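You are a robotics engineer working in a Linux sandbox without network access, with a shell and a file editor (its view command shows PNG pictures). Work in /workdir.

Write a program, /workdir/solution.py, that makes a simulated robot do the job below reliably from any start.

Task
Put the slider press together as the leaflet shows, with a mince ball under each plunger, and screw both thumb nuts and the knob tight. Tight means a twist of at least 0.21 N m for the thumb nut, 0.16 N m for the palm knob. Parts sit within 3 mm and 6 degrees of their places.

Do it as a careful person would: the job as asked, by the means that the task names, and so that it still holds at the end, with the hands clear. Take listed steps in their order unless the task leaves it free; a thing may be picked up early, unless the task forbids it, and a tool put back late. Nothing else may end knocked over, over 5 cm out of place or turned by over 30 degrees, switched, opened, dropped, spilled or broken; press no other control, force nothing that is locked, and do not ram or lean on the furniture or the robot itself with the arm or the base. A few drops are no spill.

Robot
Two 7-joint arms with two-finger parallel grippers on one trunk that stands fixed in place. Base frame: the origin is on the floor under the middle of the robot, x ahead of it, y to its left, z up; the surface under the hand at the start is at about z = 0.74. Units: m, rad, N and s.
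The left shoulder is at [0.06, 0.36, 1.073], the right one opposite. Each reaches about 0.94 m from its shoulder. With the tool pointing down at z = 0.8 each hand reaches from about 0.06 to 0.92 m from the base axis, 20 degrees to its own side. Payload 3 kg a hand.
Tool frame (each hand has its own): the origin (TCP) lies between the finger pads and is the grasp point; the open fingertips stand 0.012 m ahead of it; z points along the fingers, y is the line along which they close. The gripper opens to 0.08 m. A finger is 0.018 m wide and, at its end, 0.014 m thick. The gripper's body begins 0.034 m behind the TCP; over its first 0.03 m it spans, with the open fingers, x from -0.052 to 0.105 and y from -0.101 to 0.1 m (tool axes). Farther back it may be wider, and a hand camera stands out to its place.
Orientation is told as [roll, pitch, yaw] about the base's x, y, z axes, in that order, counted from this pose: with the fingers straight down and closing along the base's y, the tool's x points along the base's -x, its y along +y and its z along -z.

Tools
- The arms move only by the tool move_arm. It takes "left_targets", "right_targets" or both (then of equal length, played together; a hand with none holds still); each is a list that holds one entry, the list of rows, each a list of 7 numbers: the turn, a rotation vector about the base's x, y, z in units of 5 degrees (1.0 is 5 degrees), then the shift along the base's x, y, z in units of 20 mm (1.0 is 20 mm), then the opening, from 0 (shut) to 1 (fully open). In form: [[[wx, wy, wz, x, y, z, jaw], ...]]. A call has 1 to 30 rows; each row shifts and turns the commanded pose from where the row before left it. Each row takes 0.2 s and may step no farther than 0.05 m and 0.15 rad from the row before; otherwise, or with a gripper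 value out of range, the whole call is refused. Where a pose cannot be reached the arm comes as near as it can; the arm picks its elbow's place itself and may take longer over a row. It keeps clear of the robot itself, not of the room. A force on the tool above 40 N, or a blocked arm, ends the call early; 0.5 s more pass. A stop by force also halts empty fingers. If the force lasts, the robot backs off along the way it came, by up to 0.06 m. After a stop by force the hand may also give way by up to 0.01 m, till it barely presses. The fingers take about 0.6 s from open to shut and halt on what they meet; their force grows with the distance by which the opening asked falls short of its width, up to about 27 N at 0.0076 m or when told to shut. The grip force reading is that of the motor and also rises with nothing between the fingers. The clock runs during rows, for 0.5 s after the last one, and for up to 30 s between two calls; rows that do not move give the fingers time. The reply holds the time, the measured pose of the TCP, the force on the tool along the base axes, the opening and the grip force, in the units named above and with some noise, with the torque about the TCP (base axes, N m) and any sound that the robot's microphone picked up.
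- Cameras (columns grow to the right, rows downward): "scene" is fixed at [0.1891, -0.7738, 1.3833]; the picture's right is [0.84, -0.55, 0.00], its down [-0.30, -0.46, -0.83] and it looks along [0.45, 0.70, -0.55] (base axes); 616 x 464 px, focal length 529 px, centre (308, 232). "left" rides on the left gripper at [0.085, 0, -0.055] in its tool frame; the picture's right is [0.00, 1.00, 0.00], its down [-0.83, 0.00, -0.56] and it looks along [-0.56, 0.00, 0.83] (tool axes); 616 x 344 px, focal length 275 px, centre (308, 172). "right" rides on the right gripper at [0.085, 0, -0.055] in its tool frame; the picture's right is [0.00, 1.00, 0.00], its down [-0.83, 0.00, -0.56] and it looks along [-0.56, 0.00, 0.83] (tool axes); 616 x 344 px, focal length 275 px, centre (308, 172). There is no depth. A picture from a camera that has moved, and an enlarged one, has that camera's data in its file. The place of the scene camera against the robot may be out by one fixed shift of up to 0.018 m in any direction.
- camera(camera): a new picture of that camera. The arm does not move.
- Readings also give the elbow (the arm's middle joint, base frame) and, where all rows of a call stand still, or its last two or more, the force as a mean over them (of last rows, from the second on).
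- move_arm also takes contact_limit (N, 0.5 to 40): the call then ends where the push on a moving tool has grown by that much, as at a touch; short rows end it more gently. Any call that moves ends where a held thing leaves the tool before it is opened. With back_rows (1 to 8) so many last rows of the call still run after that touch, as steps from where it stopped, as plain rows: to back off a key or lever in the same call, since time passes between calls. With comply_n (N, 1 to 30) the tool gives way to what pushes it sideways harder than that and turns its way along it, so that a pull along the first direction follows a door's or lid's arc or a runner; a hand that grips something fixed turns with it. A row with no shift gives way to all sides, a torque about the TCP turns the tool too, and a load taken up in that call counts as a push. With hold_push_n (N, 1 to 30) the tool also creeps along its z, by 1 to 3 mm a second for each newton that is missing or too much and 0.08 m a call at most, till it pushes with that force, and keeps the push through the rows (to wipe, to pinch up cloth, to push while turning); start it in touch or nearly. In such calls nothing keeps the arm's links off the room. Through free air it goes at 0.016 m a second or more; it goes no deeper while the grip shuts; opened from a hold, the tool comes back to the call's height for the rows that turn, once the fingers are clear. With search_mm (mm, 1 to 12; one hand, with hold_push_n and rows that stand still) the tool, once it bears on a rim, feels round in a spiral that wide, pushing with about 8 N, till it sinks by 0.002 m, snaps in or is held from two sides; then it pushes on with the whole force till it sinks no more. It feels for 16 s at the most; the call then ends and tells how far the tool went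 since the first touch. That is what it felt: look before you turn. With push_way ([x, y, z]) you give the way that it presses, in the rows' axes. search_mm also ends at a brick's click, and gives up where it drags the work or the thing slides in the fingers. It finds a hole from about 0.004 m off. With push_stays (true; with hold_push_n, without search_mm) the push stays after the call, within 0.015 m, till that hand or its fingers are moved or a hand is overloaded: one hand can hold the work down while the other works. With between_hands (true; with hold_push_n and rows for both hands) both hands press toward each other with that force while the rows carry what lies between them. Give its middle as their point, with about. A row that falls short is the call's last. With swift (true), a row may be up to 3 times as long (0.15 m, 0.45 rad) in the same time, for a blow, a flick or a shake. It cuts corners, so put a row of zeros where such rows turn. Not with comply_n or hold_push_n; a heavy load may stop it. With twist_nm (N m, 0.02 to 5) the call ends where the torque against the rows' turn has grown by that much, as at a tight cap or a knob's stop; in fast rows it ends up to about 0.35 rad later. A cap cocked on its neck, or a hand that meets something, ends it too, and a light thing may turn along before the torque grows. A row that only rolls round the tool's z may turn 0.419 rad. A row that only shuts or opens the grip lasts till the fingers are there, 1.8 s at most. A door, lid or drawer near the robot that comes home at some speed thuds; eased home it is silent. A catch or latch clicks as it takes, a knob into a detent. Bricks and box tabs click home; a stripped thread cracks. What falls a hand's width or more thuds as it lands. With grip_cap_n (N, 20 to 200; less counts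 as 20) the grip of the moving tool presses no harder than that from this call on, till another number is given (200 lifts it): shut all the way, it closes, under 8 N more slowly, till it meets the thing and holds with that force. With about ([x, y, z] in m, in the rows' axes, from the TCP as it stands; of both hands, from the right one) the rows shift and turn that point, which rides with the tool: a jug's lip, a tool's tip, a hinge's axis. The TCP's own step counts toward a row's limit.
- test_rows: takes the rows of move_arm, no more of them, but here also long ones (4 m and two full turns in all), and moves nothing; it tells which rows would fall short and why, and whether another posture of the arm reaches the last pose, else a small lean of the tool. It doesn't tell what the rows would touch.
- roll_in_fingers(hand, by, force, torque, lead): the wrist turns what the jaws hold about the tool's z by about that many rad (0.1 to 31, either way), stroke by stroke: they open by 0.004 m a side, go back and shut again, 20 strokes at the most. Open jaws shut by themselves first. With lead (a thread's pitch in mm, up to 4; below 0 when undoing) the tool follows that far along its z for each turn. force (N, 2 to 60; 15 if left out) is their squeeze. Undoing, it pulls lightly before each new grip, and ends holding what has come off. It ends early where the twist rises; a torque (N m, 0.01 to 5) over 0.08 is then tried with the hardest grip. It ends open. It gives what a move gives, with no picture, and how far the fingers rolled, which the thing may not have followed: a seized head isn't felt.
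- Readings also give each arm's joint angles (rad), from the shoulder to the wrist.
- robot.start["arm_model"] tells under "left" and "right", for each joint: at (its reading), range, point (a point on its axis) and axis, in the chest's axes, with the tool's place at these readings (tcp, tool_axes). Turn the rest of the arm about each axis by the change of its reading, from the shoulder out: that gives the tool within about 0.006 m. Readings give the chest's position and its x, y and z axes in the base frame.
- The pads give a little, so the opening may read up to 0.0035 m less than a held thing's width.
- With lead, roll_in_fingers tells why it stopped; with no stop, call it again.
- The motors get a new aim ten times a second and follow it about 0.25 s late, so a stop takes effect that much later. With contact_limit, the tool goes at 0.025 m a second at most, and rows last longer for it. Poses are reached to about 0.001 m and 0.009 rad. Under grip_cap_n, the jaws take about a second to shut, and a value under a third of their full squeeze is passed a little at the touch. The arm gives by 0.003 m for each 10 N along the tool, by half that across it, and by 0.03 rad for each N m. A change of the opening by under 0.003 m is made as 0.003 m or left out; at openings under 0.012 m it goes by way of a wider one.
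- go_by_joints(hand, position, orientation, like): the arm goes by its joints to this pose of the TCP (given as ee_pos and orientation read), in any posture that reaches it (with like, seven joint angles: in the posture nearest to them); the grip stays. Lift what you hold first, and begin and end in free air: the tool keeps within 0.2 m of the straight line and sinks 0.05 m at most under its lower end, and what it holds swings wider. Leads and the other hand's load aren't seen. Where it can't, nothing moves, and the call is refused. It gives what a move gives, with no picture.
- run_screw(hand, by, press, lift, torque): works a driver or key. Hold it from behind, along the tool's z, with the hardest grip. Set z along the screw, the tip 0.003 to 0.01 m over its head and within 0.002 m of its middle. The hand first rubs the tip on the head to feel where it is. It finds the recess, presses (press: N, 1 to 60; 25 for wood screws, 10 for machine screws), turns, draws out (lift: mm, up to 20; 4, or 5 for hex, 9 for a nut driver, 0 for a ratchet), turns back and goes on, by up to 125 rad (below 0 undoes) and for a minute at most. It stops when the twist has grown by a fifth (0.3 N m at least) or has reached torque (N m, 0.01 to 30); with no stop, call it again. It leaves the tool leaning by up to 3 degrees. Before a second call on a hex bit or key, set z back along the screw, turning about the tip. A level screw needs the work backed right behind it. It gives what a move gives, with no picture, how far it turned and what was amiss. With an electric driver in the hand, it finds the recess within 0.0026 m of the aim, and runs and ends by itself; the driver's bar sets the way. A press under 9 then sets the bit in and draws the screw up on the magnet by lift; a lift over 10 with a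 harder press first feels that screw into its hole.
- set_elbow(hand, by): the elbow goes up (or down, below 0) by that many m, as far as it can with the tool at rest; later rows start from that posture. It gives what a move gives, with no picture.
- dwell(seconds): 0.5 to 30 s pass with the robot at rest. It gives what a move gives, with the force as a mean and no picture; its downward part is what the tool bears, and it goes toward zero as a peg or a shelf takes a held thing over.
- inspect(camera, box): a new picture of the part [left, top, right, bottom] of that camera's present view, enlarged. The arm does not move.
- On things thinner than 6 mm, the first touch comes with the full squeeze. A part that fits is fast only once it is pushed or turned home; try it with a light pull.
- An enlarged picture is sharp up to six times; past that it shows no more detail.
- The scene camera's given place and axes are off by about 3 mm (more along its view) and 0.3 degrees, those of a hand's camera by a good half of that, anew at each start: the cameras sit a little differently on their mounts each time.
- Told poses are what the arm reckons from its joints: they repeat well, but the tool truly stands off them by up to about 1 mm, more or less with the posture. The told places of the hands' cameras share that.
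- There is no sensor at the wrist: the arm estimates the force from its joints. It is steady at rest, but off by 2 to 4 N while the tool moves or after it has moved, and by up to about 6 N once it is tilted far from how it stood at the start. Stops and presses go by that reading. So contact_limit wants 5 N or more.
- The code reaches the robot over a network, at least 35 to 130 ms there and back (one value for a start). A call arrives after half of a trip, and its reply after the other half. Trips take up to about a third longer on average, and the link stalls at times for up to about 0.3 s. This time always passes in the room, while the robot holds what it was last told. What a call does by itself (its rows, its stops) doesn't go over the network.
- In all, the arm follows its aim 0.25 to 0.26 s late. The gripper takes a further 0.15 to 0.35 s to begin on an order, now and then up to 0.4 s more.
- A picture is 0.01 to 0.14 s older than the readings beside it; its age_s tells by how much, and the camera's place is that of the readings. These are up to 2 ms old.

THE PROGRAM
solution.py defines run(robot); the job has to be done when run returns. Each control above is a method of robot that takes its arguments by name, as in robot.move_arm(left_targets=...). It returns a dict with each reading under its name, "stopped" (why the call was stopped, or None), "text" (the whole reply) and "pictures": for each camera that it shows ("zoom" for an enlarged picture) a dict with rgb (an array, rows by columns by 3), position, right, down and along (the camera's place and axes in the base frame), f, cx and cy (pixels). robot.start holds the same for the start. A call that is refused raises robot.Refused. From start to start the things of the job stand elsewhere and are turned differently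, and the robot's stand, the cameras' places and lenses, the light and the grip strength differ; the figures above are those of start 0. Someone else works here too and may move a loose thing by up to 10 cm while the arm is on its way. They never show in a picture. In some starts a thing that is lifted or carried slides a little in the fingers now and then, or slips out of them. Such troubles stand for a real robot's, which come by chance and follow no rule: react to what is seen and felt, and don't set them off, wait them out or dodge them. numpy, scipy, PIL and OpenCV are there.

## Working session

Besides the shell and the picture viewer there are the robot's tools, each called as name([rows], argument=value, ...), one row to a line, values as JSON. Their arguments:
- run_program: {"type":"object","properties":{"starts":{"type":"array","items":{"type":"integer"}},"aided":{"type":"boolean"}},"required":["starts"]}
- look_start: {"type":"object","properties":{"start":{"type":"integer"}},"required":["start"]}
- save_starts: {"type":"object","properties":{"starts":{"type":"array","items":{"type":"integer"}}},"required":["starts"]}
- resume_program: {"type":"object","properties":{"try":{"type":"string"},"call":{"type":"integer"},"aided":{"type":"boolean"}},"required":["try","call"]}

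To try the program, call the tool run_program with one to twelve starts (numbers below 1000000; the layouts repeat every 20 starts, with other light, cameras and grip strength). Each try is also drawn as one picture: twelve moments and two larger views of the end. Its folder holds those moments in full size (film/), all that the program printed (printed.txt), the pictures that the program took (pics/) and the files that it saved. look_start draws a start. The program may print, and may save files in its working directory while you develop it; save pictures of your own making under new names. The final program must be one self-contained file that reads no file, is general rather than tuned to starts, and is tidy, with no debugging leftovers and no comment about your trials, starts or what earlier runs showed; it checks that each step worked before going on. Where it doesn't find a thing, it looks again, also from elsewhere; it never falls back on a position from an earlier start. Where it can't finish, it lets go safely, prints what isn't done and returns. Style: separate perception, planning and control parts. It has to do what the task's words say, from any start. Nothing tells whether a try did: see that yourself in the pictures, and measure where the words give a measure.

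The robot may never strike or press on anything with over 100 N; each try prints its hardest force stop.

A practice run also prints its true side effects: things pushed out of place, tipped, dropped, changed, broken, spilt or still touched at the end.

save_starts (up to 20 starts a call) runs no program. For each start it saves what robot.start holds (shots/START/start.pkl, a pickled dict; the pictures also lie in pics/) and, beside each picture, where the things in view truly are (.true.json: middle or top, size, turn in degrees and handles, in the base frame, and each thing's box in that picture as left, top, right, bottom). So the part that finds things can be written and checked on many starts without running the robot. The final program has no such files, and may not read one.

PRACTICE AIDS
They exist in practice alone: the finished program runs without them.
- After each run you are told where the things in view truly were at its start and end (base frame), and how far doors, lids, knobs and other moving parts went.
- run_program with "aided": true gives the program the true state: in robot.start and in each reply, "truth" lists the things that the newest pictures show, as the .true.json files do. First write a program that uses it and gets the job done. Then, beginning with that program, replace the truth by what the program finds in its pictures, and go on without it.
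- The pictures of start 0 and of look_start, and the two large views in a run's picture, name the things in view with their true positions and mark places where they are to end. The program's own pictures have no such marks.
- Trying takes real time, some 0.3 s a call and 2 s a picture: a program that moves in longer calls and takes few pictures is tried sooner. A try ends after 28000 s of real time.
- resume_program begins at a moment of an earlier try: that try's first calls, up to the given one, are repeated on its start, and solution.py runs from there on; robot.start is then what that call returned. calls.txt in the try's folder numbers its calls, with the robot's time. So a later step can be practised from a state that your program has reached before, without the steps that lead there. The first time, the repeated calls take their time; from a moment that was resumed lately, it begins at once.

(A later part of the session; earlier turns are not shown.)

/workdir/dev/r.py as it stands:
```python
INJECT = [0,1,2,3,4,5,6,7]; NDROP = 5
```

```bash
cd /workdir; cat src/70_control.py src/90_job.py
```

```text
# ======================================================================================
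# Control: one arm, its fingers and its camera
# ======================================================================================

class Mishap(Exception):
    """A step went otherwise than planned; the job takes stock and goes on."""


class Link:
    """The robot, with its newest readings."""
    MOST_ROWS = 30

    def __init__(self, robot):
        self.robot, self.readings = robot, robot.start

    def call(self, name, **arguments):
        try:
            reply = getattr(self.robot, name)(**arguments)
        except self.robot.Refused as refusal:
            raise Mishap(f"{name} was refused: {refusal}") from refusal
        if any(f"{hand}_ee_pos" in reply for hand in HANDS):
            self.readings = {**self.readings, **reply}
        return reply

    def play(self, rows_by_hand, **options):
        """Runs equally long lists of rows; returns why they were stopped, or None."""
        for first in range(0, max(map(len, rows_by_hand.values())), self.MOST_ROWS):
            targets = {f"{hand}_targets": [rows[first:first + self.MOST_ROWS]] for hand, rows in rows_by_hand.items()}
            stopped = self.call("move_arm", **targets, **options).get("stopped")
            if stopped:
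                return stopped
        return None


class Arm:
    """Poses of the tool are those that its camera tells, since parts are measured by that camera.

    The joints' reckoning differs from that by an offset that changes slowly with the posture.
    """

    def __init__(self, link, hand):
        start = link.robot.start
        self.link, self.hand, self.reach = link, hand, Reach(hand)
        self.linkage = Linkage(start["arm_model"][hand], Pose(start["chest position"], np.transpose(start["chest axes"])))
        self.jaw, self.load = 1.0, None
        self.offset, self.correction, self.calibrated = Pose(), Pose(), False
        self.aim = self.reckoned
        picture = start["pictures"][hand]
        self.mount = self.reckoned.inverse() @ camera_pose(picture)
        if np.linalg.norm(self.mount.p - CAMERA_PLACE) < 5 * MM:
            self.mount.p = CAMERA_PLACE
        self.focal, self.size = picture["f"], np.array(picture["rgb"].shape[1::-1])

    def reading(self, name):
        return self.link.readings[f"{self.hand}_{name}"]

    @property
    def reckoned(self):
        axes = Rotation.from_euler("xyz", self.reading("orientation")).as_matrix()
        return Pose(self.reading("ee_pos"), axes @ TOOL_DOWN)

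    @property
    def tool(self):
        return self.reckoned @ self.offset

    @property
    def gap(self):
        return self.reading("finger_gap")

    @property
    def angles(self):
        return np.array(self.reading("joint angles"))

    def holds_load(self):
        return abs(self.gap - self.load.gap) < 5 * MM and self.reading("grasp_force") > 1.5

    def poses_through(self, corners, step, pauses=False):
        """The commanded pose, and those that lead on from it through the tool's poses."""
        poses = [self.aim]
        for corner in corners:
            corner = corner @ self.offset.inverse()
            if len(poses) == 1 or distance(poses[-1], corner) > 0.1 * MM:
                pause = poses[-1:] if pauses and len(poses) > 1 else []
                poses += pause + between(self.reach, poses[-1], corner, step)
        return poses

    def rows_through(self, corners, step):
        """move_arm's rows through the tool's poses, and where they end."""
        poses = self.poses_through(corners, step, pauses=True)
        rows = [[*(rotvec_of(b.R @ a.R.T) / (5 * DEG)).tolist(), *((b.p - a.p) / 0.02).tolist(), self.jaw]
                for a, b in zip(poses, poses[1:])]
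        return rows, poses[-1]

    def arrived(self, end, stopped):
        """Notes the commanded pose after a call; tells whether the arm got there."""
        there = not stopped and distance(self.reckoned, end) < 12 * MM
        self.aim = end if there else self.reckoned
        return there

    def run(self, corners, step, **options):
        rows, end = self.rows_through(corners, step)
        return self.arrived(end, self.link.play({self.hand: rows}, **options))

    def move(self, *corners, step=0.036):
        if not self.run(corners, step):
            raise Mishap(f"the {self.hand} arm did not get where it was sent")

    def feel_down(self, z, step=0.005):
        """Lowers the tool slowly to this height or till it touches; returns how far above it is."""
        self.run([(self.aim @ self.offset).raised(z - self.tool.p[2])], step, contact_limit=6)
        return self.tool.p[2] - z

    def line_up(self, pose, drop=0.002, arm_length=0.0, tries=4):
        """Comes onto the upright line through the pose more exactly than one move does.

        Each try makes up for half of the last one's miss, and goes a little lower to keep the
        joints moving. A miss in yaw counts as the way of a point arm_length out.
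        """
        self.move(pose.raised((tries + 2) * drop), pose.raised(tries * drop), step=0.015)
        for _ in range(tries):
            aside, turned = (pose.p - self.tool.p)[:2], wrap(tool_yaw(pose) - tool_yaw(self.tool))
            if np.hypot(np.linalg.norm(aside), arm_length * turned) < 0.5 * MM:
                break
            step = np.array([*aside / 2, -drop, 0, 0, turned / 2 * (arm_length > 0)])
            self.move((self.aim @ self.offset).twisted(step), step=0.015)

    def twist_down(self, z, axis_point):
        """Turns the tool to and fro under a light push that gives way sideways, till it is down at
        this height or sinks no more; returns how far above it is.
        """
        rows = [[0, 0, 1.5 * way, 0, 0, 0, self.jaw] for way in [1] * 3 + [-1] * 6 + [1] * 3]
        for _ in range(4):
            before = self.tool
            self.link.play({self.hand: rows}, hold_push_n=4, comply_n=1, push_way=[0, 0, -1],
                           about=[*(axis_point - before.p)[:2].tolist(), 0])
            self.aim = self.reckoned
            if self.tool.p[2] < z + 1 * MM or self.tool.p[2] > before.p[2] - 0.3 * MM:
                break
        return self.tool.p[2] - z

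    def take_posture(self, angles, pose):
        """Goes by the joints to the pose, as they reckon it, in about this posture; tells whether it could."""
        orientation = Rotation.from_matrix(pose.R @ TOOL_DOWN).as_euler("xyz")
        try:
            self.link.call("go_by_joints", hand=self.hand, position=pose.p.tolist(),
                           orientation=orientation.tolist(), like=list(map(float, angles)))
        except Mishap:
            return False
        self.aim = self.reckoned
        return True

    def swing_elbow_for(self, corners, where=None):
        """Swings the elbow beforehand, here or in that pose, if it would stray on the way through the corners."""
        if self.linkage.room_along(self.angles, self.poses_through(corners, 0.04)) < 0:
            if where:
                self.run([where], 0.036)
            aim = self.aim
            for posture in self.linkage.swing_for(self.angles, self.poses_through(corners, 0.04)):
                if not self.take_posture(posture, aim):
                    break

    def untangle(self):
        """Takes the hand straight up, and from there to rest in the arm's first posture."""
        self.run([self.tool.at_height(self.reach.rest.p[2])], 0.02)
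        if not self.take_posture(self.linkage.zero, self.reach.rest):
            raise Mishap(f"the {self.hand} arm cannot get to rest")

    def travel(self, corners, then=(), opening=None):
        """Follows a route, if that and the poses that are to come after it are in reach."""
        whole = [*corners, *then]
        self.swing_elbow_for(whole, where=corners[0])
        test = self.link.call("test_rows", **{f"{self.hand}_targets": [self.rows_through(whole, 0.15)[0]]})
        if "every row is in reach" not in test["text"] or self.linkage.strays(self.angles, self.poses_through(whole, 0.04)):
            self.reach.failed.append(corners[-1])
            raise Mishap(f"the {self.hand} arm cannot follow its way")
        if opening:
            self.want_opening(opening)
        self.move(*corners)

    def want_opening(self, opening):
        """The fingers go to this opening during the next move."""
        self.jaw = min(opening / FULL_OPENING, 1.0)

    def set_fingers(self, opening, rows=1, **options):
        self.want_opening(opening)
        self.arrived(self.aim, self.link.play({self.hand: [[0.0] * 6 + [self.jaw]] * rows}, **options))

    def shut_fingers(self, gently=False):
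        """Grips with the full force, or with the least that the gripper keeps to."""
        self.set_fingers(0.0, rows=4 if gently else 1, grip_cap_n=20 if gently else 200)

    def roll(self, over, torque, lead):
        """Turns the open fingers back over the point, then screws what lies between them in by half a turn.

        That keeps the wrist off its stops. Returns why the turn was stopped, or None.
        """
        back = self.reach.side * ((60 if self.reach.side > 0 else -120) * DEG - self.reach.twist(self.tool))
        self.move(Pose(over, tool_axes(tool_yaw(self.tool) + back)).at_height(self.tool.p[2]), step=0.04)
        reply = self.link.call("roll_in_fingers", hand=self.hand, by=np.pi, force=15, torque=torque, lead=lead)
        self.aim = self.reckoned
        self.want_opening(self.gap)
        return reply.get("stopped")

    def _view(self, picture):
        view = View(picture, self.hand, self.mount, self.gap, self.correction)
        self.offset = self.reckoned.inverse() @ view.tool
        return view

    def glance(self):
        return self._view(self.link.call("camera", camera=self.hand)["pictures"][self.hand])

    def close_up(self, points, margin=0.006):
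        """An enlarged picture that takes in the points."""
        local = (self.tool @ self.mount).local(points)
        depths = np.maximum(local[:, 2:], 0.02)
        pixels = np.clip(self.size / 2 + self.focal * local[:, :2] / depths, 0, self.size)
        extent = np.ptp(pixels, axis=0) + 2 * self.focal * margin / depths.mean()
        box = self.size * np.clip(np.max(extent / self.size), 1 / 6, 1)
        corner = np.clip((pixels.min(0) + pixels.max(0) - box) / 2, 0, self.size - box)
        if box[0] > 0.9 * self.size[0]:
            return self.glance()
        reply = self.link.call("inspect", camera=self.hand, box=[int(v) for v in (*corner, *(corner + box))])
        return self._view(reply["pictures"]["zoom"])


def move_both(arms, poses):
    """Moves both arms at once, each straight to its pose."""
    for arm, pose in zip(arms, poses):
        arm.swing_elbow_for([pose])
    ways = [arm.rows_through([pose], 0.04) for arm, pose in zip(arms, poses)]
    count = max(len(rows) for rows, _ in ways)
    stopped = arms[0].link.play({arm.hand: rows + [[0.0] * 6 + [arm.jaw]] * (count - len(rows))
                                 for arm, (rows, _) in zip(arms, ways)})
    for arm, (_, end) in zip(arms, ways):
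        arm.arrived(end, stopped)
    if stopped:
        raise Mishap(f"the arms were stopped: {stopped}")


# ======================================================================================
# The job
# ======================================================================================

class Job:
    MOST_MOVES, MOST_MISHAPS_IN_A_ROW = 120, 9

    def __init__(self, robot):
        link = Link(robot)
        self.arms = [Arm(link, hand) for hand in HANDS]
        self.steps, self.done = leaflet_steps(), []
        self.handler, self.surveys = None, 0

    def steps_left(self):
        return [left for step in self.steps if (left := [place for place in step if place not in self.done])]

    def free_hands(self):
        """Puts down what a hand still holds, and takes both hands up out of the way."""
        for arm in self.arms:
            if arm.load and arm.holds_load():
                self.handler.lift(arm)
                self.handler.put_down(arm)
            arm.load = None
            if arm.reading("grasp_force") > 1.5:
                arm.set_fingers(opening_to_leave(arm.gap))
            if self.handler:
                self.handler.send_to_rest(arm)

    def take_stock(self):
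        """Looks the table over, and looks closely at each part that has turned up somewhere new."""
        self.free_hands()
        for arm in self.arms:
            arm.want_opening(FULL_OPENING)
        self.surveys += 1
        scene, guesses = survey(self.arms, self.handler and self.handler.scene, self.done, self.surveys - 1)
        self.handler = Handler(self.arms, scene)
        places = self.steps_left()[0]
        for guess in guesses + [Thing(place.kind, place.pose(scene.base)) for place in places]:
            is_new = all(np.linalg.norm(guess.middle - thing.middle) > 0.025 for thing in scene.loose)
            if guess in scene.loose or is_new and scene.missing(guess.kind):
                self.handler.study(guess)
        for thing, place in product(scene.loose, places):
            if place.kind not in THREADS and place.holds(scene.base, thing):
                scene.loose.remove(thing)
                self.done.append(place)

    def advance(self):
        """Fits the next part, or moves one so that the work can go on."""
        handler, steps = self.handler, self.steps_left()
        planner, kind = handler.planner(), steps[0][0].kind
        if not any(thing.kind is kind for thing in handler.scene.loose):
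            raise Mishap(f"no {kind.name} was found")
        if fitting := planner.begun_fitting(steps[0]):
            handler.fit(*fitting)
        elif move := planner.next_clearing() or planner.next_rescue(steps):
            handler.park(*move)
        elif fitting := planner.next_fitting(steps[0]):
            handler.fit(*fitting)
        elif move := planner.next_detour(steps[0]):
            handler.park(*move)
        else:
            for arm in self.arms:
                arm.reach.failed.clear()
            raise Mishap(f"no hand can bring a {kind.name} to its place")

    def work(self):
        mishaps, in_doubt = 0, True
        for _ in range(self.MOST_MOVES):
            if not self.steps_left() or mishaps >= self.MOST_MISHAPS_IN_A_ROW:
                return
            filled = len(self.done)
            try:
                (self.take_stock if in_doubt else self.advance)()
                in_doubt = False
            except Mishap as mishap:
                print(f"Looking again: {mishap}.")
                mishaps, in_doubt = mishaps + 1, True
            if len(self.done) > filled:
                mishaps = 0


def run(robot):
    job = Job(robot)
    job.work()
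    for _ in range(3):
        try:
            job.free_hands()
            break
        except Mishap as mishap:
            print(f"The hands are not at rest: {mishap}.")
    missing = [f"{len(step)} x {step[0].kind.name}" for step in job.steps_left()]
    print("Not fitted: " + ", ".join(missing) if missing else "The press is put together.")
```

```bash
cd /workdir; cat dev/trace.py; cat dev/ev.sh dev/tr.sh dev/resume.py dev/mkr.py; cat dev/lk3.py
```

```text
# ---- dev tracing (not part of the final program) ----
import pickle, traceback, re, time
np.set_printoptions(precision=1, suppress=True, linewidth=200)
_T = dict(n=0, clock=0, views=[], fits=[], truth={}, surveys=[], studies=[])
_log = open('trace.txt', 'w')
def T(*a): print('[%d %.0f]' % (_T['n'], _T['clock']), *a, file=_log, flush=True)
def _mm(v): return np.asarray(v) / MM
def _sh(t): return t.kind.name.split()[-1]
_call = Link.call
def _spy_call(self, name, **k):
    r = _call(self, name, **k); _T['n'] += 1; _T['clock'] = r.get('clock', _T['clock'])
    _T['text'] = ' | '.join(l for l in r['text'].split('\n') if not re.match(r'(left|right)_|chest|clock|stopped', l))[:300]
    if r.get('truth'): _T['truth'] = r['truth']
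    if 'left_elbow' in r: _T['ey'] = max(_T.get('ey', 0), r['left_elbow'][1])
    h = k.get('hand') or ('left' if 'left_targets' in k else 'right')
    heard = [l for l in r['text'].split('\n') if l.startswith('heard')]
    why = re.sub(r'; the commanded pose.*', '', r.get('stopped') or '').replace('the force on the tool changed by as much as was asked', 'TOUCH')
    if name == 'move_arm' and (why or heard or 'contact_limit' in k or (len(k[h + '_targets'][0]) == 1 and not any(k[h + '_targets'][0][0][:6]))) or name in ('roll_in_fingers', 'dwell', 'go_by_joints'):
        T('   ', name[:4], h[0], _mm(r[h + '_ee_pos']) - [0, 0, 740], 'F', np.array(r[h + '_ft_force']), 'Tz%.2f' % r[h + '_ft_torque'][2], 'gap%.1f gf%.0f' % (r[h + '_finger_gap'] / MM, r[h + '_grasp_force']), why, *heard,
          *[l for l in r['text'].split('\n') if l.startswith(('fingers', 'strokes'))], *(['q', np.array(r[h + '_joint angles'])] if name[0] == 'r' else []))
    if name == 'test_rows' and 'every row is in reach' not in r['text']: T('    TEST', r['text'][:400].replace('\n', ' | '))
    return r
Link.call = _spy_call
_fb = fit_body
def fit_body(views, body, pose, *a, **k):
    f = _fb(views, body, pose, *a, **k); f.dbg = (views, body, pose); return f
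def _note(tag, f, name, pose=None):
    if not _T.get('on') or not f.dbg[0]: return
    views, body, start = f.dbg; pose = pose or f.pose; Rt = views[-1].tool.R
    T('    fit#%d' % len(_T['fits']), tag, name, 'sup%.2f n%d' % (f.support, f.count), 'd', _mm((pose.p - start.p) @ Rt), 'rot', rotvec_of(shortest_turn(start.axis, pose.axis) if 'spring' in name else pose.R @ start.R.T) @ Rt / DEG)
    _T['fits'].append(dict(name=tag + ' ' + name, call=_T['n'], start=(start.p, start.R), end=(pose.p, pose.R), views=[_keep(v) for v in views],
                           pts=[(lambda p: p[v.unhidden(p)])(pose.apply(body.visible_edges(pose.local(v.eye))[0])).astype(np.float32) for v in views]))
def replace(o, _r=replace, **k):
    n = _r(o, **k)
    if hasattr(o, 'dbg'): n.dbg = o.dbg
    return n
_fp, _fh, _fl = fit_part, fit_held, fit_landmark
def fit_part(v, t, *a, **k): f = _fp(v, t, *a, **k); _note('part', f, _sh(t)); return f
def fit_held(v, kind, *a, **k): f = _fh(v, kind, *a, **k); _note('held', f, kind.name.split()[-1], v.tool @ f.pose); return f
def fit_landmark(*a, **k): f = _fl(*a, **k); _note('mark', f, ''); return f
def _pack(v): return dict(jpg=cv2.imencode('.jpg', v.rgb, [cv2.IMWRITE_JPEG_QUALITY, 95])[1], cam=(v.camera.p, v.camera.R), f=v.f, centre=v.centre, tool=(v.tool.p, v.tool.R), hand=v.hand, cov=np.packbits(v.covered), call=_T['n'])
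def _keep(v):
    for i, (r, _) in enumerate(_T['views']):
        if r is v.rgb: return i
    _T['views'].append((v.rgb, _pack(v)))
    return len(_T['views']) - 1
def _wrap(cls, name, before=None, after=None):
    old = getattr(cls, name) if cls else globals()[name]
    def new(*a, **k):
        if before: before(*a, **k)
        r = old(*a, **k)
        if after: after(r, *a, **k)
        return r
    setattr(cls, name, new) if cls else globals().update({name: new})
def _sv(r, arms, room, done, *a, **k):
    _T['on'] = True; s, guesses = r
    miss = {q.name.split()[-1]: n - sum(t.kind is q for t in s.loose + s.fitted()) for q, n in PARTS.items()}
    T('SURVEY base', _mm(s.base.p), '%.1f' % (s.base.yaw / DEG), 'missing', {a: b for a, b in miss.items() if b}, [(_sh(t), _mm(t.middle), round(t.pose.tilt / DEG)) for t in s.loose if t.pose.tilt > .1], 'guesses', [(_sh(t), _mm(t.middle).round().astype(int).tolist()) for t in guesses])
    _T['surveys'].append(dict(views=[_pack(v) for v in _T['sweep']], truth=_T['sweep_truth'], done=[(p.kind.name, p.x) for p in done], loose=[(t.kind.name, t.pose.p, t.pose.R) for t in s.loose], base=(s.base.p, s.base.R)))
_wrap(None, 'survey', lambda *a, **k: _T.update(on=False, sweep_truth=[]), _sv)
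_wrap(None, 'sweep', None, lambda r, *a, **k: _T.update(sweep=r))
_wrap(Arm, 'glance', None, lambda r, *a: _T.get('on') or _T['sweep_truth'].extend(_T['truth']))
def _true(name, p):
    c = [t for t in _T['truth'] if t['name'].split()[-1] == name.split()[-1]]
    if not c: return ''
    t = min(c, key=lambda t: np.linalg.norm(t['centre'] - p)); return 'true-%s tilt%s' % (_mm(t['centre'] - p), t['tilt'])
_wrap(Handler, 'take', lambda h, w: T('TAKE', _sh(w.thing), w.reach.hand, _mm(w.pose.p), 'yaw%.0f lean%.0f tilt%.0f' % (tool_yaw(w.grasp) / DEG, lean_of(w.grasp) / DEG, w.pose.tilt / DEG)))
_wrap(Handler, 'insert', lambda h, arm, p: T('INSERT', _sh(p), p.x))
_wrap(Handler, 'put_down', lambda h, arm, p=None: T('PUTDOWN', _sh(arm.load), p and (_mm(p.xy), p.rest)))
_wrap(Handler, 'seated', None, lambda r, h, arm, p, t: T('    SEATED' if r else '    ASTRAY', _sh(p), _true(p.kind.name, Thing(p.kind, p.pose(h.scene.base)).middle)))
_wrap(Handler, 'study', lambda h, g: T('STUDY', _sh(g), _mm(g.middle)), lambda r, h, g: T('    STUDIED', r and (_mm(r.middle), round(r.pose.tilt / DEG), _true(r.kind.name, r.middle))))
_wrap(None, 'identify', None, lambda r, views, sc, g: _T['studies'].append(dict(kind=g.kind.name, guess=(g.pose.p, g.pose.R), views=[_pack(v) for v in views], out=r and (r.pose.p, r.pose.R), call=_T['n'])))
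_wrap(None, 'best_fit', None, lambda r, *a: T('    best sup%.2f n%d tilt%.0f' % (r.support, r.count, r.pose.tilt / DEG)))
def _rel():
    b = [t for t in _T['truth'] if t['name'] == 'mince ball']; r = [t for t in _T['truth'] if t['name'] == 'mould ring']
    return [(_mm(np.subtract(x['centre'], y['centre']))[:2].round().tolist(), y['centre'][1]) for x in b for y in r if np.linalg.norm(np.subtract(x['centre'], y['centre'])) < .02]
_bo = ball_offset
def ball_offset(views, scene, place):
    g = globals(); old = g['fit_body']; keep = []
    g['fit_body'] = lambda *a, **k: keep.append(old(*a, **k)) or keep[-1]
    r = _bo(views, scene, place); g['fit_body'] = old; _note('off', keep[0], 'ball')
    T('    ballOff', _mm(r), 'y%.3f' % place.pose(scene.base).p[1], _rel()); return r
_fi = find_held
def find_held(v, kind, grip):
    _T['on'] = False; f = _fi(v, kind, grip); _T['on'] = True; _note('found', f, kind.name.split()[-1], v.tool @ f.pose); T('    moved', _mm(f.pose.p - grip.p)); return f
_wrap(Arm, 'untangle', lambda a: T('    UNTANGLE', a.hand, a.angles))
_wrap(None, 'hole_offset', None, lambda r, *a: T('    hole', _mm(r)))
_wrap(Linkage, 'swing_for', None, lambda r, l, q, p: T('    SWING', len(r), 'q', q, 'room%.3f' % l.room_along(r[-1] if r else q, p)))
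_wrap(Linkage, 'strays', None, lambda r, l, q, p: r and T('    STRAYS', q.round(2).tolist(), [(_mm(x.p).round().tolist(), round(tool_yaw(x) / DEG)) for x in p[::3]]))
_wrap(Arm, 'arrived', None, lambda r, a, end, stopped: r or stopped or T('    SHORT', a.hand, _mm(a.reckoned.p - end.p), 'q', np.array(a.reading('joint angles')), _T['text']))
_wrap(Load, 'follow', None, lambda r, l, f: r and T('    SLID', _mm(l.grip.p), 'tilt%.1f' % (180 - l.grip.tilt / DEG)))
_wrap(Arm, 'line_up', lambda *a, **k: _T.update(n0=_T['n']), lambda r, a, pose, **k: T('    lineup', _T['n'] - _T['n0'], _mm(a.tool.p - pose.p), rotvec_of(a.tool.R @ pose.R.T) / DEG, 'yaw%.0f' % (tool_yaw(pose) / DEG)))
_wrap(Arm, 'feel_down', lambda a, *x, **k: _T.update(p0=a.tool.p), lambda r, a, *x, **k: T('    feel short%.1f drift' % (r / MM), _mm(a.tool.p - _T['p0'])))
_wrap(Arm, 'twist_down', None, lambda r, a, *x, **k: T('    twist short%.1f' % (r / MM)))
_init = Mishap.__init__
def _mis(self, *a): T('MISHAP', *a); _init(self, *a)
Mishap.__init__ = _mis
_run = run
def run(robot):
    try: _run(robot)
    except Exception: T(traceback.format_exc()); print('CRASH', traceback.format_exc()[-300:])
    finally:
        T('END elbow', _T.get('ey')); pickle.dump(dict(views=[v for _, v in _T['views']], fits=_T['fits'], surveys=_T['surveys'], studies=_T['studies']), open('fits.pkl', 'wb'))
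#!/bin/bash
# events of all starts of a run
for d in /workdir/runs/$1_start*; do echo "== $(basename $d)"; grep -E "left the tool|SLID|thud|MISHAP|ASTRAY|TAKE|PUTDOWN|SHORT|passed its limit|Traceback" $d/trace.txt | sed 's/stopped in //; s/  */ /g; s/F \[[^]]*\] Tz[-0-9.]* //' | cut -c1-${3:-150} | awk '/TAKE/{t=$0;next}{if(t!=""){print t;t=""} print}' | head -${2:-14}; done
#!/bin/bash
# usage: tr.sh RUN from to  : trace lines between call numbers
awk -F'[][ ]' -v a=$2 -v b=$3 '$2>=a && $2<=b' /workdir/runs/$1/trace.txt | sed 's/stopped in //; s/  */ /g' | cut -c1-${4:-170}

# ---- dev: resume harness; DONE = number of places filled, BASE0 = (x, y, yaw deg) ----
_job_init = Job.__init__
def _resume_init(self, robot):
    st = robot.dwell(seconds=0.5); pics = {h: robot.camera(camera=h)['pictures'][h] for h in HANDS}
    class R:
        start = {**st, 'pictures': pics, 'arm_model': pickle.load(open('/workdir/shots/0/start.pkl', 'rb'))['arm_model'] if False else ARM_MODEL}
        Refused = robot.Refused
        def __getattr__(s, n): return getattr(robot, n)
    _job_init(self, R())
    self.done += [p for s in self.steps for p in s][:DONE]
    for arm in self.arms:
        arm.correction, arm.calibrated = arm.mount.inverse() @ Pose(*CAMS[arm.hand]), True
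        arm.want_opening(arm.gap); arm.move(arm.tool.at_height(max(arm.tool.p[2], 0.98)))
    global find_press
    _f0 = find_press
    def find_press(finder, earlier, done): return _f0(finder, earlier or Scene(None, upright(*BASE0[:2], TABLE_Z, BASE0[2] * DEG), [], [], []), done)
Job.__init__ = _resume_init
ARM_MODEL = {'left': {'at': [0.11292, -0.18675, 0.09058, 2.4288, 0.02164, 0.89919, 0.18937], 'range': [[-2.86234, 2.86234], [-1.72788, 1.72788], [-2.86234, 2.86234], [0.10472, 3.03687], [-2.86234, 2.86234], [-0.57596, 3.12414], [-3.64774, 2.07694]], 'point': [[0.06, 0.36, 0.0], [0.06, 0.36, 0.0], [0.0017, 0.3666, 0.3105], [0.0811, 0.3501, 0.3258], [0.4264, 0.2824, 0.1513], [0.4264, 0.2824, 0.1513], [0.5128, 0.2659, 0.0443]], 'axis': [[0.0, 0.0, -1.0], [0.1127, 0.9936, 0.0], [0.1845, -0.0209, -0.9826], [0.2005, 0.9795, 0.0168], [-0.7688, 0.1467, 0.6225], [0.1873, 0.9823, -0.0002], [0.0004, 0.0001, 1.0]], 'slides': [False, False, False, False, False, False, False], 'tcp': [0.5128, 0.2659, -0.0557], 'tool_axes': [[-1.0, -0.001, 0.0004], [-0.001, 1.0, -0.0001], [-0.0004, -0.0001, -1.0]]}, 'right': {'at': [0.19652, 0.0857, 0.09285, 2.01324, -0.00908, 1.04336, 0.29374], 'range': [[-2.86234, 2.86234], [-1.72788, 1.72788], [-2.86234, 2.86234], [0.10472, 3.03687], [-2.86234, 2.86234], [-0.57596, 3.12414], [-3.64774, 2.07694]], 'point': [[0.06, -0.36, 0.0], [0.06, -0.36, 0.0], [0.0865, -0.3547, 0.3148], [0.1653, -0.3312, 0.3078], [0.5228, -0.2239, 0.1857], [0.5228, -0.2239, 0.1857], [0.607, -0.1984, 0.0787]], 'axis': [[0.0, 0.0, 1.0], [-0.1953, 0.9807, 0.0], [0.0839, 0.0167, 0.9963], [-0.2851, 0.9585, 0.0079], [0.827, 0.2501, -0.5036], [-0.2895, 0.9572, 0.0], [-0.0003, -0.0001, -1.0]], 'slides': [False, False, False, False, False, False, False], 'tcp': [0.607, -0.1984, -0.0213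], 'tool_axes': [[-1.0, 0.0001, 0.0003], [0.0001, 1.0, -0.0001], [-0.0003, -0.0001, -1.0]]}}
# python3 dev/mkr.py RUN:START DONE  -> dev/r.py for the resume harness
from fits import *
D=loadfits(sys.argv[1]); out={}
for v in D['views']+[v for s in D['surveys'] for v in s['views']]:
    out.setdefault(v['hand'],(Pose(*v['tool']),Pose(*v['cam'])))
b=D['surveys'][0]['base']
open('/workdir/dev/r.py','w').write(f"DONE, BASE0 = {sys.argv[2]}, ({b[0][0]}, {b[0][1]}, {Pose(*b).yaw/DEG})\nCAMS = "+repr({h:((t.inverse()@c).p.tolist(),(t.inverse()@c).R.tolist()) for h,(t,c) in out.items()})+"\n")
from lk1 import *
import multiprocessing as mp
TAGS='26:0 24:1 24:2 24:3 21:4 21:5 26:6 24:7 21:8 21:9 21:10 21:11 26:12 26:13 31:14 21:16 21:17 21:18 21:19'.split()
def plan(tag):
    fn=f'/tmp/legs_{tag.replace(":","_")}.pkl'
    if os.path.exists(fn) and not os.environ.get('NEW'): return pickle.load(open(fn,'rb'))
    sc,steps=scene_of(tag); R=[Reach(h) for h in HANDS]; at={r.hand:r.rest for r in R}; legs=[]
    def travel(r,goal,gap,load,then,name):
        for o in R:
            if o is not r and distance(at[o.hand],o.rest)>.02:
                legs.append((o.hand,'rest',route(o,Obstacles(sc),at[o.hand],o.rest,.05),[])); at[o.hand]=o.rest
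        legs.append((r.hand,name,route(r,Obstacles(sc),at[r.hand],goal,gap,load),then)); at[r.hand]=goal
    def plain(r,*c): legs.append((r.hand,'plain',list(c),[])); at[r.hand]=c[-1]
    for step in steps:
        for n in range(12):
            places=[p for p in step if p not in sc.done]
            if not places: break
            P=Planner(sc,R); f=None
            mv=P.next_clearing() or P.next_rescue([places]+steps[steps.index(step)+1:])
            if not mv:
                f=P.next_fitting(places)
                if not f: mv=P.next_detour(places)
            if not (f or mv): print('STUCK',tag); sc.done+=places; break
            w=(f or mv)[0]; r=w.reach; nm=w.thing.kind.name.split()[-1]
            travel(r,w.grasp.at_height(max(w.thing.cloud()[:,2].max(),w.grasp.p[2])+.05),w.opening,None,[w.grasp],'take '+nm); plain(r,w.grasp,w.grasp.raised(.02)); sc.loose.remove(w.thing)
            P=Planner(sc,R)
            if f:
                p=f[1]; s,_=P.stance(r,w.load,p.pose(sc.base,p.release_height(w.load.grip)))
                travel(r,s.raised(p.mouth+.022+.04*(p.mouth<.1)-p.release_height(w.load.grip)),w.width,w.load,[s],'fit '+nm); plain(r,s,s.raised(.04)); sc.done.append(p)
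            else:
                spot,s=P.putting_down(r,w.load,at[r.hand],mv[1]); travel(r,s.raised(.025),w.width,w.load,[s],'park '+nm); plain(r,s,s.raised(.04)); sc.loose.append(spot.holding(w.thing.kind))
    pickle.dump(legs,open(fn,'wb')); return legs
def sim(tag):
    legs=plan(tag); out=[]; nsw=0
    Lk={h:linkage(h) for h in HANDS}; R={h:Reach(h) for h in HANDS}; q={h:np.array(st[h+'_joint angles']) for h in HANDS}; at={h:Lk[h].stand(q[h])[0] for h in HANDS}
    def run(h,cs):
        qs=list(accumulate(go(Lk[h],R[h],0,at[h],cs),Lk[h].follow,initial=q[h])); q[h]=qs[-1]; at[h]=cs[-1]; return qs
    for h in HANDS: run(h,[R[h].rest])
    for h,name,cs,then in legs:
        L=Lk[h]
        if name!='plain' and L.room_along(q[h],go(L,R[h],0,at[h],cs+then))<0:
            run(h,cs[:1]); sw=L.swing_for(q[h],go(L,R[h],0,at[h],cs+then)); nsw+=len(sw)
            if sw: q[h]=sw[-1]
        if name!='plain':
            poses=go(L,R[h],0,at[h],cs+then); qs=np.array(list(accumulate(poses,L.follow,initial=q[h]))); room=L.room_along(q[h],poses)
            if room<-.02: out.append(f"{name}{h[0].upper()} room{room:.3f} ey{max(abs(L.stand(x)[1][3][1]) for x in qs):.2f} q3:{np.abs(qs[:,2]).max():.1f} q5:{np.abs(qs[:,4]).max():.1f} turn{R[h].twist(cs[-1])/DEG-R[h].twist(at[h])/DEG:.0f}"+('*' if L.strays(q[h],poses) else ''))
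        run(h,cs)
    return f'{tag} sw{nsw} '+' | '.join(out)
if __name__=='__main__':
    with mp.Pool(2) as p:
        for s in p.imap(sim,TAGS): print(s,flush=True)
```

```bash
cd /workdir/dev; (NEW=1 nohup python3 lk3.py > /tmp/lk3.out 2>&1 &); python3 mkr.py 32:54 9; cd ..; dev/build.sh dev/resume.py dev/r.py; dev/tr.sh 032_start54 255 290; cat src/58_measuring.py
```

```text
2745 solution.py
[255 327] fit#58 part ball sup0.58 n131 d [0.3 0.6 0.2] rot [0. 0. 0.]
[257 330] move r [ 288.2 -354.5 29.4] F [ 0.6 -1.8 1.3] Tz-0.05 gap54.9 gf0 
[257 330] feel short-0.1 drift [ -0.1 0. -31.3]
[258 330] fit#59 part ball sup0.64 n277 d [-0. 0. 0.] rot [0. 0. 0.]
[260 333] fit#60 held ball sup0.57 n90 d [ 0.1 -1.6 0.1] rot [ 0. -0. 0.]
[261 334] move r [ 288.4 -355.7 48.7] F [1.2 0.3 1.3] Tz-0.12 gap38.1 gf18 
[261 334] INSERT ball 0.08
[266 338] fit#61 mark sup0.92 n621 d [-1.5 0.9 -0.7] rot [0. 0. 0.]
[267 338] fit#62 held ball sup0.58 n89 d [ 0.5 -1.6 0.6] rot [ 0. 0. -0.]
[272 343] lineup 5 [-0.2 -0.8 -1.2] [-0.2 0.1 0.1] yaw24
[273 344] move r [ 461.1 -203.7 99.5] F [ 0.3 -1.3 0.8] Tz-0.16 gap38.1 gf18 
[273 344] feel short0.4 drift [ 0.4 0.3 -16.3]
[274 345] move r [ 461. -203.6 99.6] F [ 0.5 -2.4 0.9] Tz-0.22 gap45.9 gf0 
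[276 347] SEATED ball 
[276 347] TAKE plunger left [327.4 351.3 740. ] yaw-158 lean15 tilt0
[278 353] SWING 3 q [ 0.1 -0.6 -0.1 2.6 -0.1 1.2 -0. ] room0.024
[279 355] go_b l [419.9 381.9 361.2] F [-1. -0.8 1.7] Tz-0.03 gap67.0 gf0 
[280 356] go_b l [420. 382. 361.1] F [-0.9 -1.2 1.8] Tz-0.06 gap67.0 gf0 
[281 357] go_b l [420. 381.6 361.3] F [-0.5 -1.2 1.4] Tz0.02 gap67.0 gf0 
[284 363] fit#63 part plunger sup0.75 n456 d [-0.7 -0.5 -0.4] rot [0. 0. 0.]
[286 366] move l [329.6 352.7 35.9] F [-1.6 -0.9 1.8] Tz0.17 gap32.2 gf0 
[286 366] feel short-0.1 drift [ 0.1 -0.1 -25.4]
[287 366] fit#64 part plunger sup0.73 n858 d [-0.2 -0.2 0.3] rot [0. 0. 0.]
[289 367] lineup 2 [ 1. -0.4 0.3] [ 0.2 0.1 -0.1] yaw-158
[290 369] move l [328.9 352.7 36. ] F [-1.6 -0.9 1.4] Tz0.16 gap17.0 gf34 


# ======================================================================================
# Perception: what is known of the table, of the press and of a part in the fingers
# ======================================================================================

@dataclass
class Scene:
    """The base's pose, the things that stand about, and the places that are filled."""
    room: Room
    base: Pose
    props: list
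    loose: list
    done: list

    def fitted(self):
        return [Thing(place.kind, place.pose(self.base)) for place in self.done]

    def things(self):
        leaflet = [Thing(LEAFLET, self.room.leaflet @ LEAFLET_LEANING)] if self.room.leaflet else []
        return [Thing(BASE, self.base)] + leaflet + self.props + self.loose + self.fitted()

    def neighbours(self, thing):
        """What may hide the thing from a camera close by."""
        return [other for other in self.things() if other is not thing
                and (not other.kind.round or np.linalg.norm(other.middle - thing.middle) < 0.17)]

    def missing(self, kind):
        return PARTS[kind] - sum(entry.kind is kind for entry in self.loose + self.done)

    def is_on_press(self, thing):
        return bool(np.all(np.abs(self.base.local(thing.cloud())[:, :2]) < [0.158, 0.048], 1).any())

    def without(self, thing):
        return replace(self, loose=[other for other in self.loose if other is not thing])


def press_with(places):
    """The base and the parts on it as one thing, but for the springs, whose spin is not known."""
    members = [(shape, offset + [place.x, 0, place.foot]) for place in places if place.kind is not SPRING
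               for shape, offset in place.kind.body.members]
    return replace(BASE, body=Body(BASE.body.members + members))


def motion_between(kind, before, after):
    """The motion that takes a part from one pose to another, without a round part's spin."""
    R = shortest_turn(before.axis, after.axis) if kind.round else after.R @ before.R.T
    return Pose(after.p - R @ before.p, R)


@dataclass
class Load:
    """A part in the fingers: its pose in the tool's frame, and how the camera saw it there.

    A part that is only pinched may have turned in the fingers. It is left the way up it was taken;
    up is that direction in its own frame.
    """
    kind: Kind
    grip: Pose
    gap: float
    seen: Fit = None
    up: np.ndarray = None

    @property
    def only_pinched(self):
        return self.up is not None

    def carried(self, tool):
        return Thing(self.kind, tool @ self.grip)

    def tool_for(self, pose):
        return pose @ self.grip.inverse()

    def follow(self, view):
        """Takes over a slide that the picture shows; tells whether there was one."""
        if self.only_pinched:
            return False
        fit = fit_held(view, self.kind, self.seen.pose, may_have_slid=False)
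        shift = distance(motion_between(self.kind, self.seen.pose, fit.pose) @ self.grip, self.grip, 0.02)
        if shift < (3 if self.kind is BALL else 0.7) * MM and fit.support > 0.75 * self.seen.support:
            return False
        fit = find_held(view, self.kind, self.seen.pose)
        self.grip, self.seen = motion_between(self.kind, self.seen.pose, fit.pose) @ self.grip, fit
        return True


def fit_held(view, kind, grip, may_have_slid=True):
    """The fit of a held part, with its pose in the tool's frame.

    One picture tells the part's distance and pitch less well, so they are only fitted for a slide.
    """
    tool = view.tool
    pose = tool @ grip
    sight = unit(Thing(kind, pose).middle - view.eye)
    across = tool.R[:, 1]
    free = [([*np.cross(across, sight), 0, 0, 0], 0.05), ([*across, 0, 0, 0], 0.05),
            (turning(tool.R[:, 0], tool.p, pose), 1 * DEG)]
    if may_have_slid:
        free += [([*sight, 0, 0, 0], 3 * MM), (turning(across, tool.p, pose), 5 * DEG)]
    if kind is SPRING:
        free.append((turning(pose.axis, pose.p, pose), 0.3))
    if kind is BAR:
        free.append((turning(tool.axis, tool.p, pose), 1 * DEG))
    fit = fit_body([view], kind.body, pose, *zip(*free), reach=(5 if may_have_slid else 2.5) * MM)
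    return replace(fit, pose=tool.inverse() @ fit.pose)


def find_held(view, kind, grip):
    """The same for a part that may have slid far along the fingers, or turned between them."""
    best = fit_held(view, kind, grip)
    for drop, pitch in product(np.arange(-6, 20, 6) * MM, np.array([0, -12, 12]) * DEG):
        fit = fit_held(view, kind, Pose(R=turn([0, pitch, 0])) @ grip.shifted(-drop * view.tool.R[2]))
        if fit.support > best.support + 0.03 and fit.count > 0.7 * best.count:
            best = fit
    return best


def landmark(place, base):
    """What a part is lined up with: its shapes on the base, and the corners of what to look at."""
    if place.kind in (DISC, RING):
        body, extent = BASE.body, [[-50, -50, 16], [50, 50, 20]]
    elif place.kind in (BALL, PLUNGER):
        body, extent = RING.body.shifted([place.x, 0, BASE_TOP]), [[-30, -30, 50], [30, 30, 84]]
    elif place.kind is KNOB:
        body, extent = BAR.body.shifted([0, 0, BAR_FOOT]), [[-25, -20, 125], [25, 20, 142]]
    else:
        body, extent = alone(POST).shifted([place.x, 0, BASE_TOP]), [[-15, -15, 110], [15, 15, 155]]
    return body, base.apply(box_corners(np.array(extent) * MM) + [place.x, 0, 0])


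def fit_landmark(views, body, base):
    """Where the base would stand, going by these shapes on it alone."""
    twists = np.eye(6)[[0, 1, 2, 5] if np.ptp(body.cloud[:, 0]) > 2 * POST_X else [0, 1, 2]]
    return fit_body(views, body, base.at_height(TABLE_Z), twists, [0.05, 0.05, 0.5 * MM, 2 * DEG][:len(twists)], 6 * MM)


def hole_offset(views, base, place):
    """How far the bar's hole lies from the post at the place, along the bar and across it."""
    post = Thing(replace(BASE, body=POSTS), base)
    hole = base @ Pose([place.x, 0, BAR_FOOT])
    fit = fit_body([view.among([post]) for view in views], BAR.body.shifted([-place.x, 0, 0]), hole,
                   np.eye(6)[[0, 1, 2, 5]], [0.05, 0.05, 1 * MM, 1 * DEG], 5 * MM)
    return hole.local(fit.pose.p)[:2] * (fit.support > 0.35)


def ball_offset(views, scene, place):
    """How far the ball lies from the middle of its ring, level, in the base frame."""
    ball = Thing(BALL, place.pose(scene.base))
    around = [thing for thing in scene.fitted() if thing.kind is RING]
    fit = fit_body([view.among(around) for view in views], BALL.body, ball.pose, reach=7 * MM)
    return (fit.pose.p - ball.pose.p) * (fit.support > 0.25)


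def shows_mince(view, point):
    """Whether the picture has the colour of mince round the point."""
    pixel, depth = view.project(point)
    half = int(5 * MM * view.f / depth)
    u, v = np.round(pixel).astype(int)
    patch = view.rgb[max(v - half, 0):v + half + 1, max(u - half, 0):u + half + 1].reshape(-1, 3).astype(float)
    return len(patch) > 0 and np.mean(patch[:, 0] > 1.3 * patch[:, 2] + 4) > 0.6
```

resume_program(try="032_start54", call=276, aided=true)

```text
start 54: the program ran to its end; ended at 2105 s after 784 calls; force stops 0; side effects: none; picture: runs/034_start54/film.png
truly, at the start (base frame, m): press base middle [0.458, -0.123, 0.817], turned -89.0 degrees; lifter disc middle [0.617, -0.007, 0.746], turned 49.0 degrees; mould ring middle [0.408, 0.126, 0.773], turned -12.0 degrees; mince ball middle [0.673, -0.419, 0.76], turned 14.0 degrees; plunger middle [0.543, 0.133, 0.761], turned -63.0 degrees; lifter disc middle [0.305, 0.12, 0.746], turned -111.0 degrees; mould ring middle [0.274, -0.003, 0.773], turned -125.0 degrees; mince ball middle [0.323, -0.483, 0.76], turned 18.0 degrees; plunger middle [0.328, 0.353, 0.761], turned -44.0 degrees; lifter disc middle [0.372, 0.251, 0.746], turned 38.0 degrees; mould ring middle [0.511, 0.282, 0.773], turned -178.0 degrees; mince ball middle [0.288, -0.353, 0.76], turned 91.0 degrees; plunger middle [0.522, 0.406, 0.761], turned -98.0 degrees; press bar middle [0.37, -0.1, 0.753], turned -90.0 degrees; press spring middle [0.6, -0.158, 0.789], turned 5.0 degrees; guide bush middle [0.255, -0.131, 0.75], turned 65.0 degrees
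truly, at the end (base frame, m): press base middle [0.457, -0.121, 0.817], turned -88.0 degrees; mould ring middle [0.458, -0.122, 0.791], turned -26.0 degrees; plunger middle [0.46, -0.201, 0.831], turned -47.0 degrees; mould ring middle [0.46, -0.201, 0.791], turned -124.0 degrees; plunger middle [0.455, -0.043, 0.831], turned -103.0 degrees; mould ring middle [0.455, -0.042, 0.791], turned 132.0 degrees; plunger middle [0.458, -0.122, 0.831], turned -157.0 degrees; press bar middle [0.457, -0.121, 0.869], turned 92.0 degrees; press spring middle [0.463, -0.256, 0.807], turned 4.0 degrees; guide bush middle [0.46, -0.256, 0.868], turned 93.0 degrees; thumb nut middle [0.461, -0.256, 0.887], turned 155.0 degrees; palm knob middle [0.457, -0.121, 0.892], turned 30.0 degrees; mince plate middle [0.415, -0.4, 0.747], turned 90.0 degrees; peg holder middle [0.565, -0.38, 0.758], turned -90.0 degrees
Looking again: the left arm cannot follow its way.
Looking again: the thumb nut did not come tight.
Looking again: the thumb nut is not where it was.
The press is put together.
```

```bash
cd /workdir; cat /tmp/lk3.out; grep -nE "ballOff|MISHAP|STRAYS|TEST|UNTANGLE|END" runs/034_start54/trace.txt | cut -c1-330
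```

```text
26:0 sw4 
24:1 sw16 park springR room-0.030 ey0.41 q3:0.6 q5:0.8 turn91
24:2 sw13 
24:3 sw8 
21:4 sw0 
21:5 sw2 
26:6 sw5 
24:7 sw12 
21:8 sw2 
21:9 sw20 park knobR room-0.204 ey0.58 q3:2.1 q5:1.2 turn227 | take knobR room-0.134 ey0.38 q3:2.2 q5:1.2 turn-98*
21:10 sw16 
21:11 sw13 
26:12 sw4 
26:13 sw2 
31:14 sw23 
21:16 sw20 
21:17 sw6 
21:18 sw7 
21:19 sw20 fit plungerL room-0.052 ey0.38 q3:1.3 q5:0.6 turn238
8:[28 386]     ballOff [ 2.4 -4.7  0. ] y-0.126 [([0.0, 0.0], -0.044), ([3.0, -5.0], -0.124), ([2.0, -3.0], -0.203)]
14:[39 396]     ballOff [ 0.1 -0.1  0. ] y-0.126 [([0.0, 0.0], -0.044), ([0.0, -1.0], -0.124), ([2.0, -3.0], -0.203)]
35:[66 427]     ballOff [0.1 0.4 0. ] y-0.046 [([0.0, 0.0], -0.044), ([0.0, -1.0], -0.124), ([2.0, -3.0], -0.203)]
54:[85 451]     STRAYS [0.99, 0.02, -0.96, 2.94, 0.15, 0.45, -3.11] [([331.0, 353.0, 804.0], -172), ([339.0, 323.0, 803.0], -156), ([352.0, 280.0, 803.0], -132), ([365.0, 236.0, 803.0], -109), ([378.0, 192.0, 803.0], -85), ([391.0, 149.0, 803.0], -61), ([404.0, 105.0, 803.0], -37), ([412.0, 76.0, 841.0], -21), ([412.0, 76.0, 953
55:[85 451] MISHAP the left arm cannot follow its way
74:[126 502]     ballOff [0.2 0.5 0. ] y-0.046 [([0.0, 0.0], -0.044), ([0.0, -1.0], -0.124), ([2.0, -3.0], -0.203)]
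96:[157 545]     ballOff [ 1.6 -2.9  0. ] y-0.202 [([0.0, 0.0], -0.044), ([0.0, -1.0], -0.124), ([2.0, -3.0], -0.203)]
102:[170 556]     ballOff [0.1 1.5 0. ] y-0.202 [([0.0, 0.0], -0.044), ([0.0, -1.0], -0.124), ([0.0, 2.0], -0.203)]
342:[537 1311] MISHAP the thumb nut did not come tight
363:[589 1436] MISHAP the thumb nut is not where it was
470:[781 2105] END elbow 0.411
```

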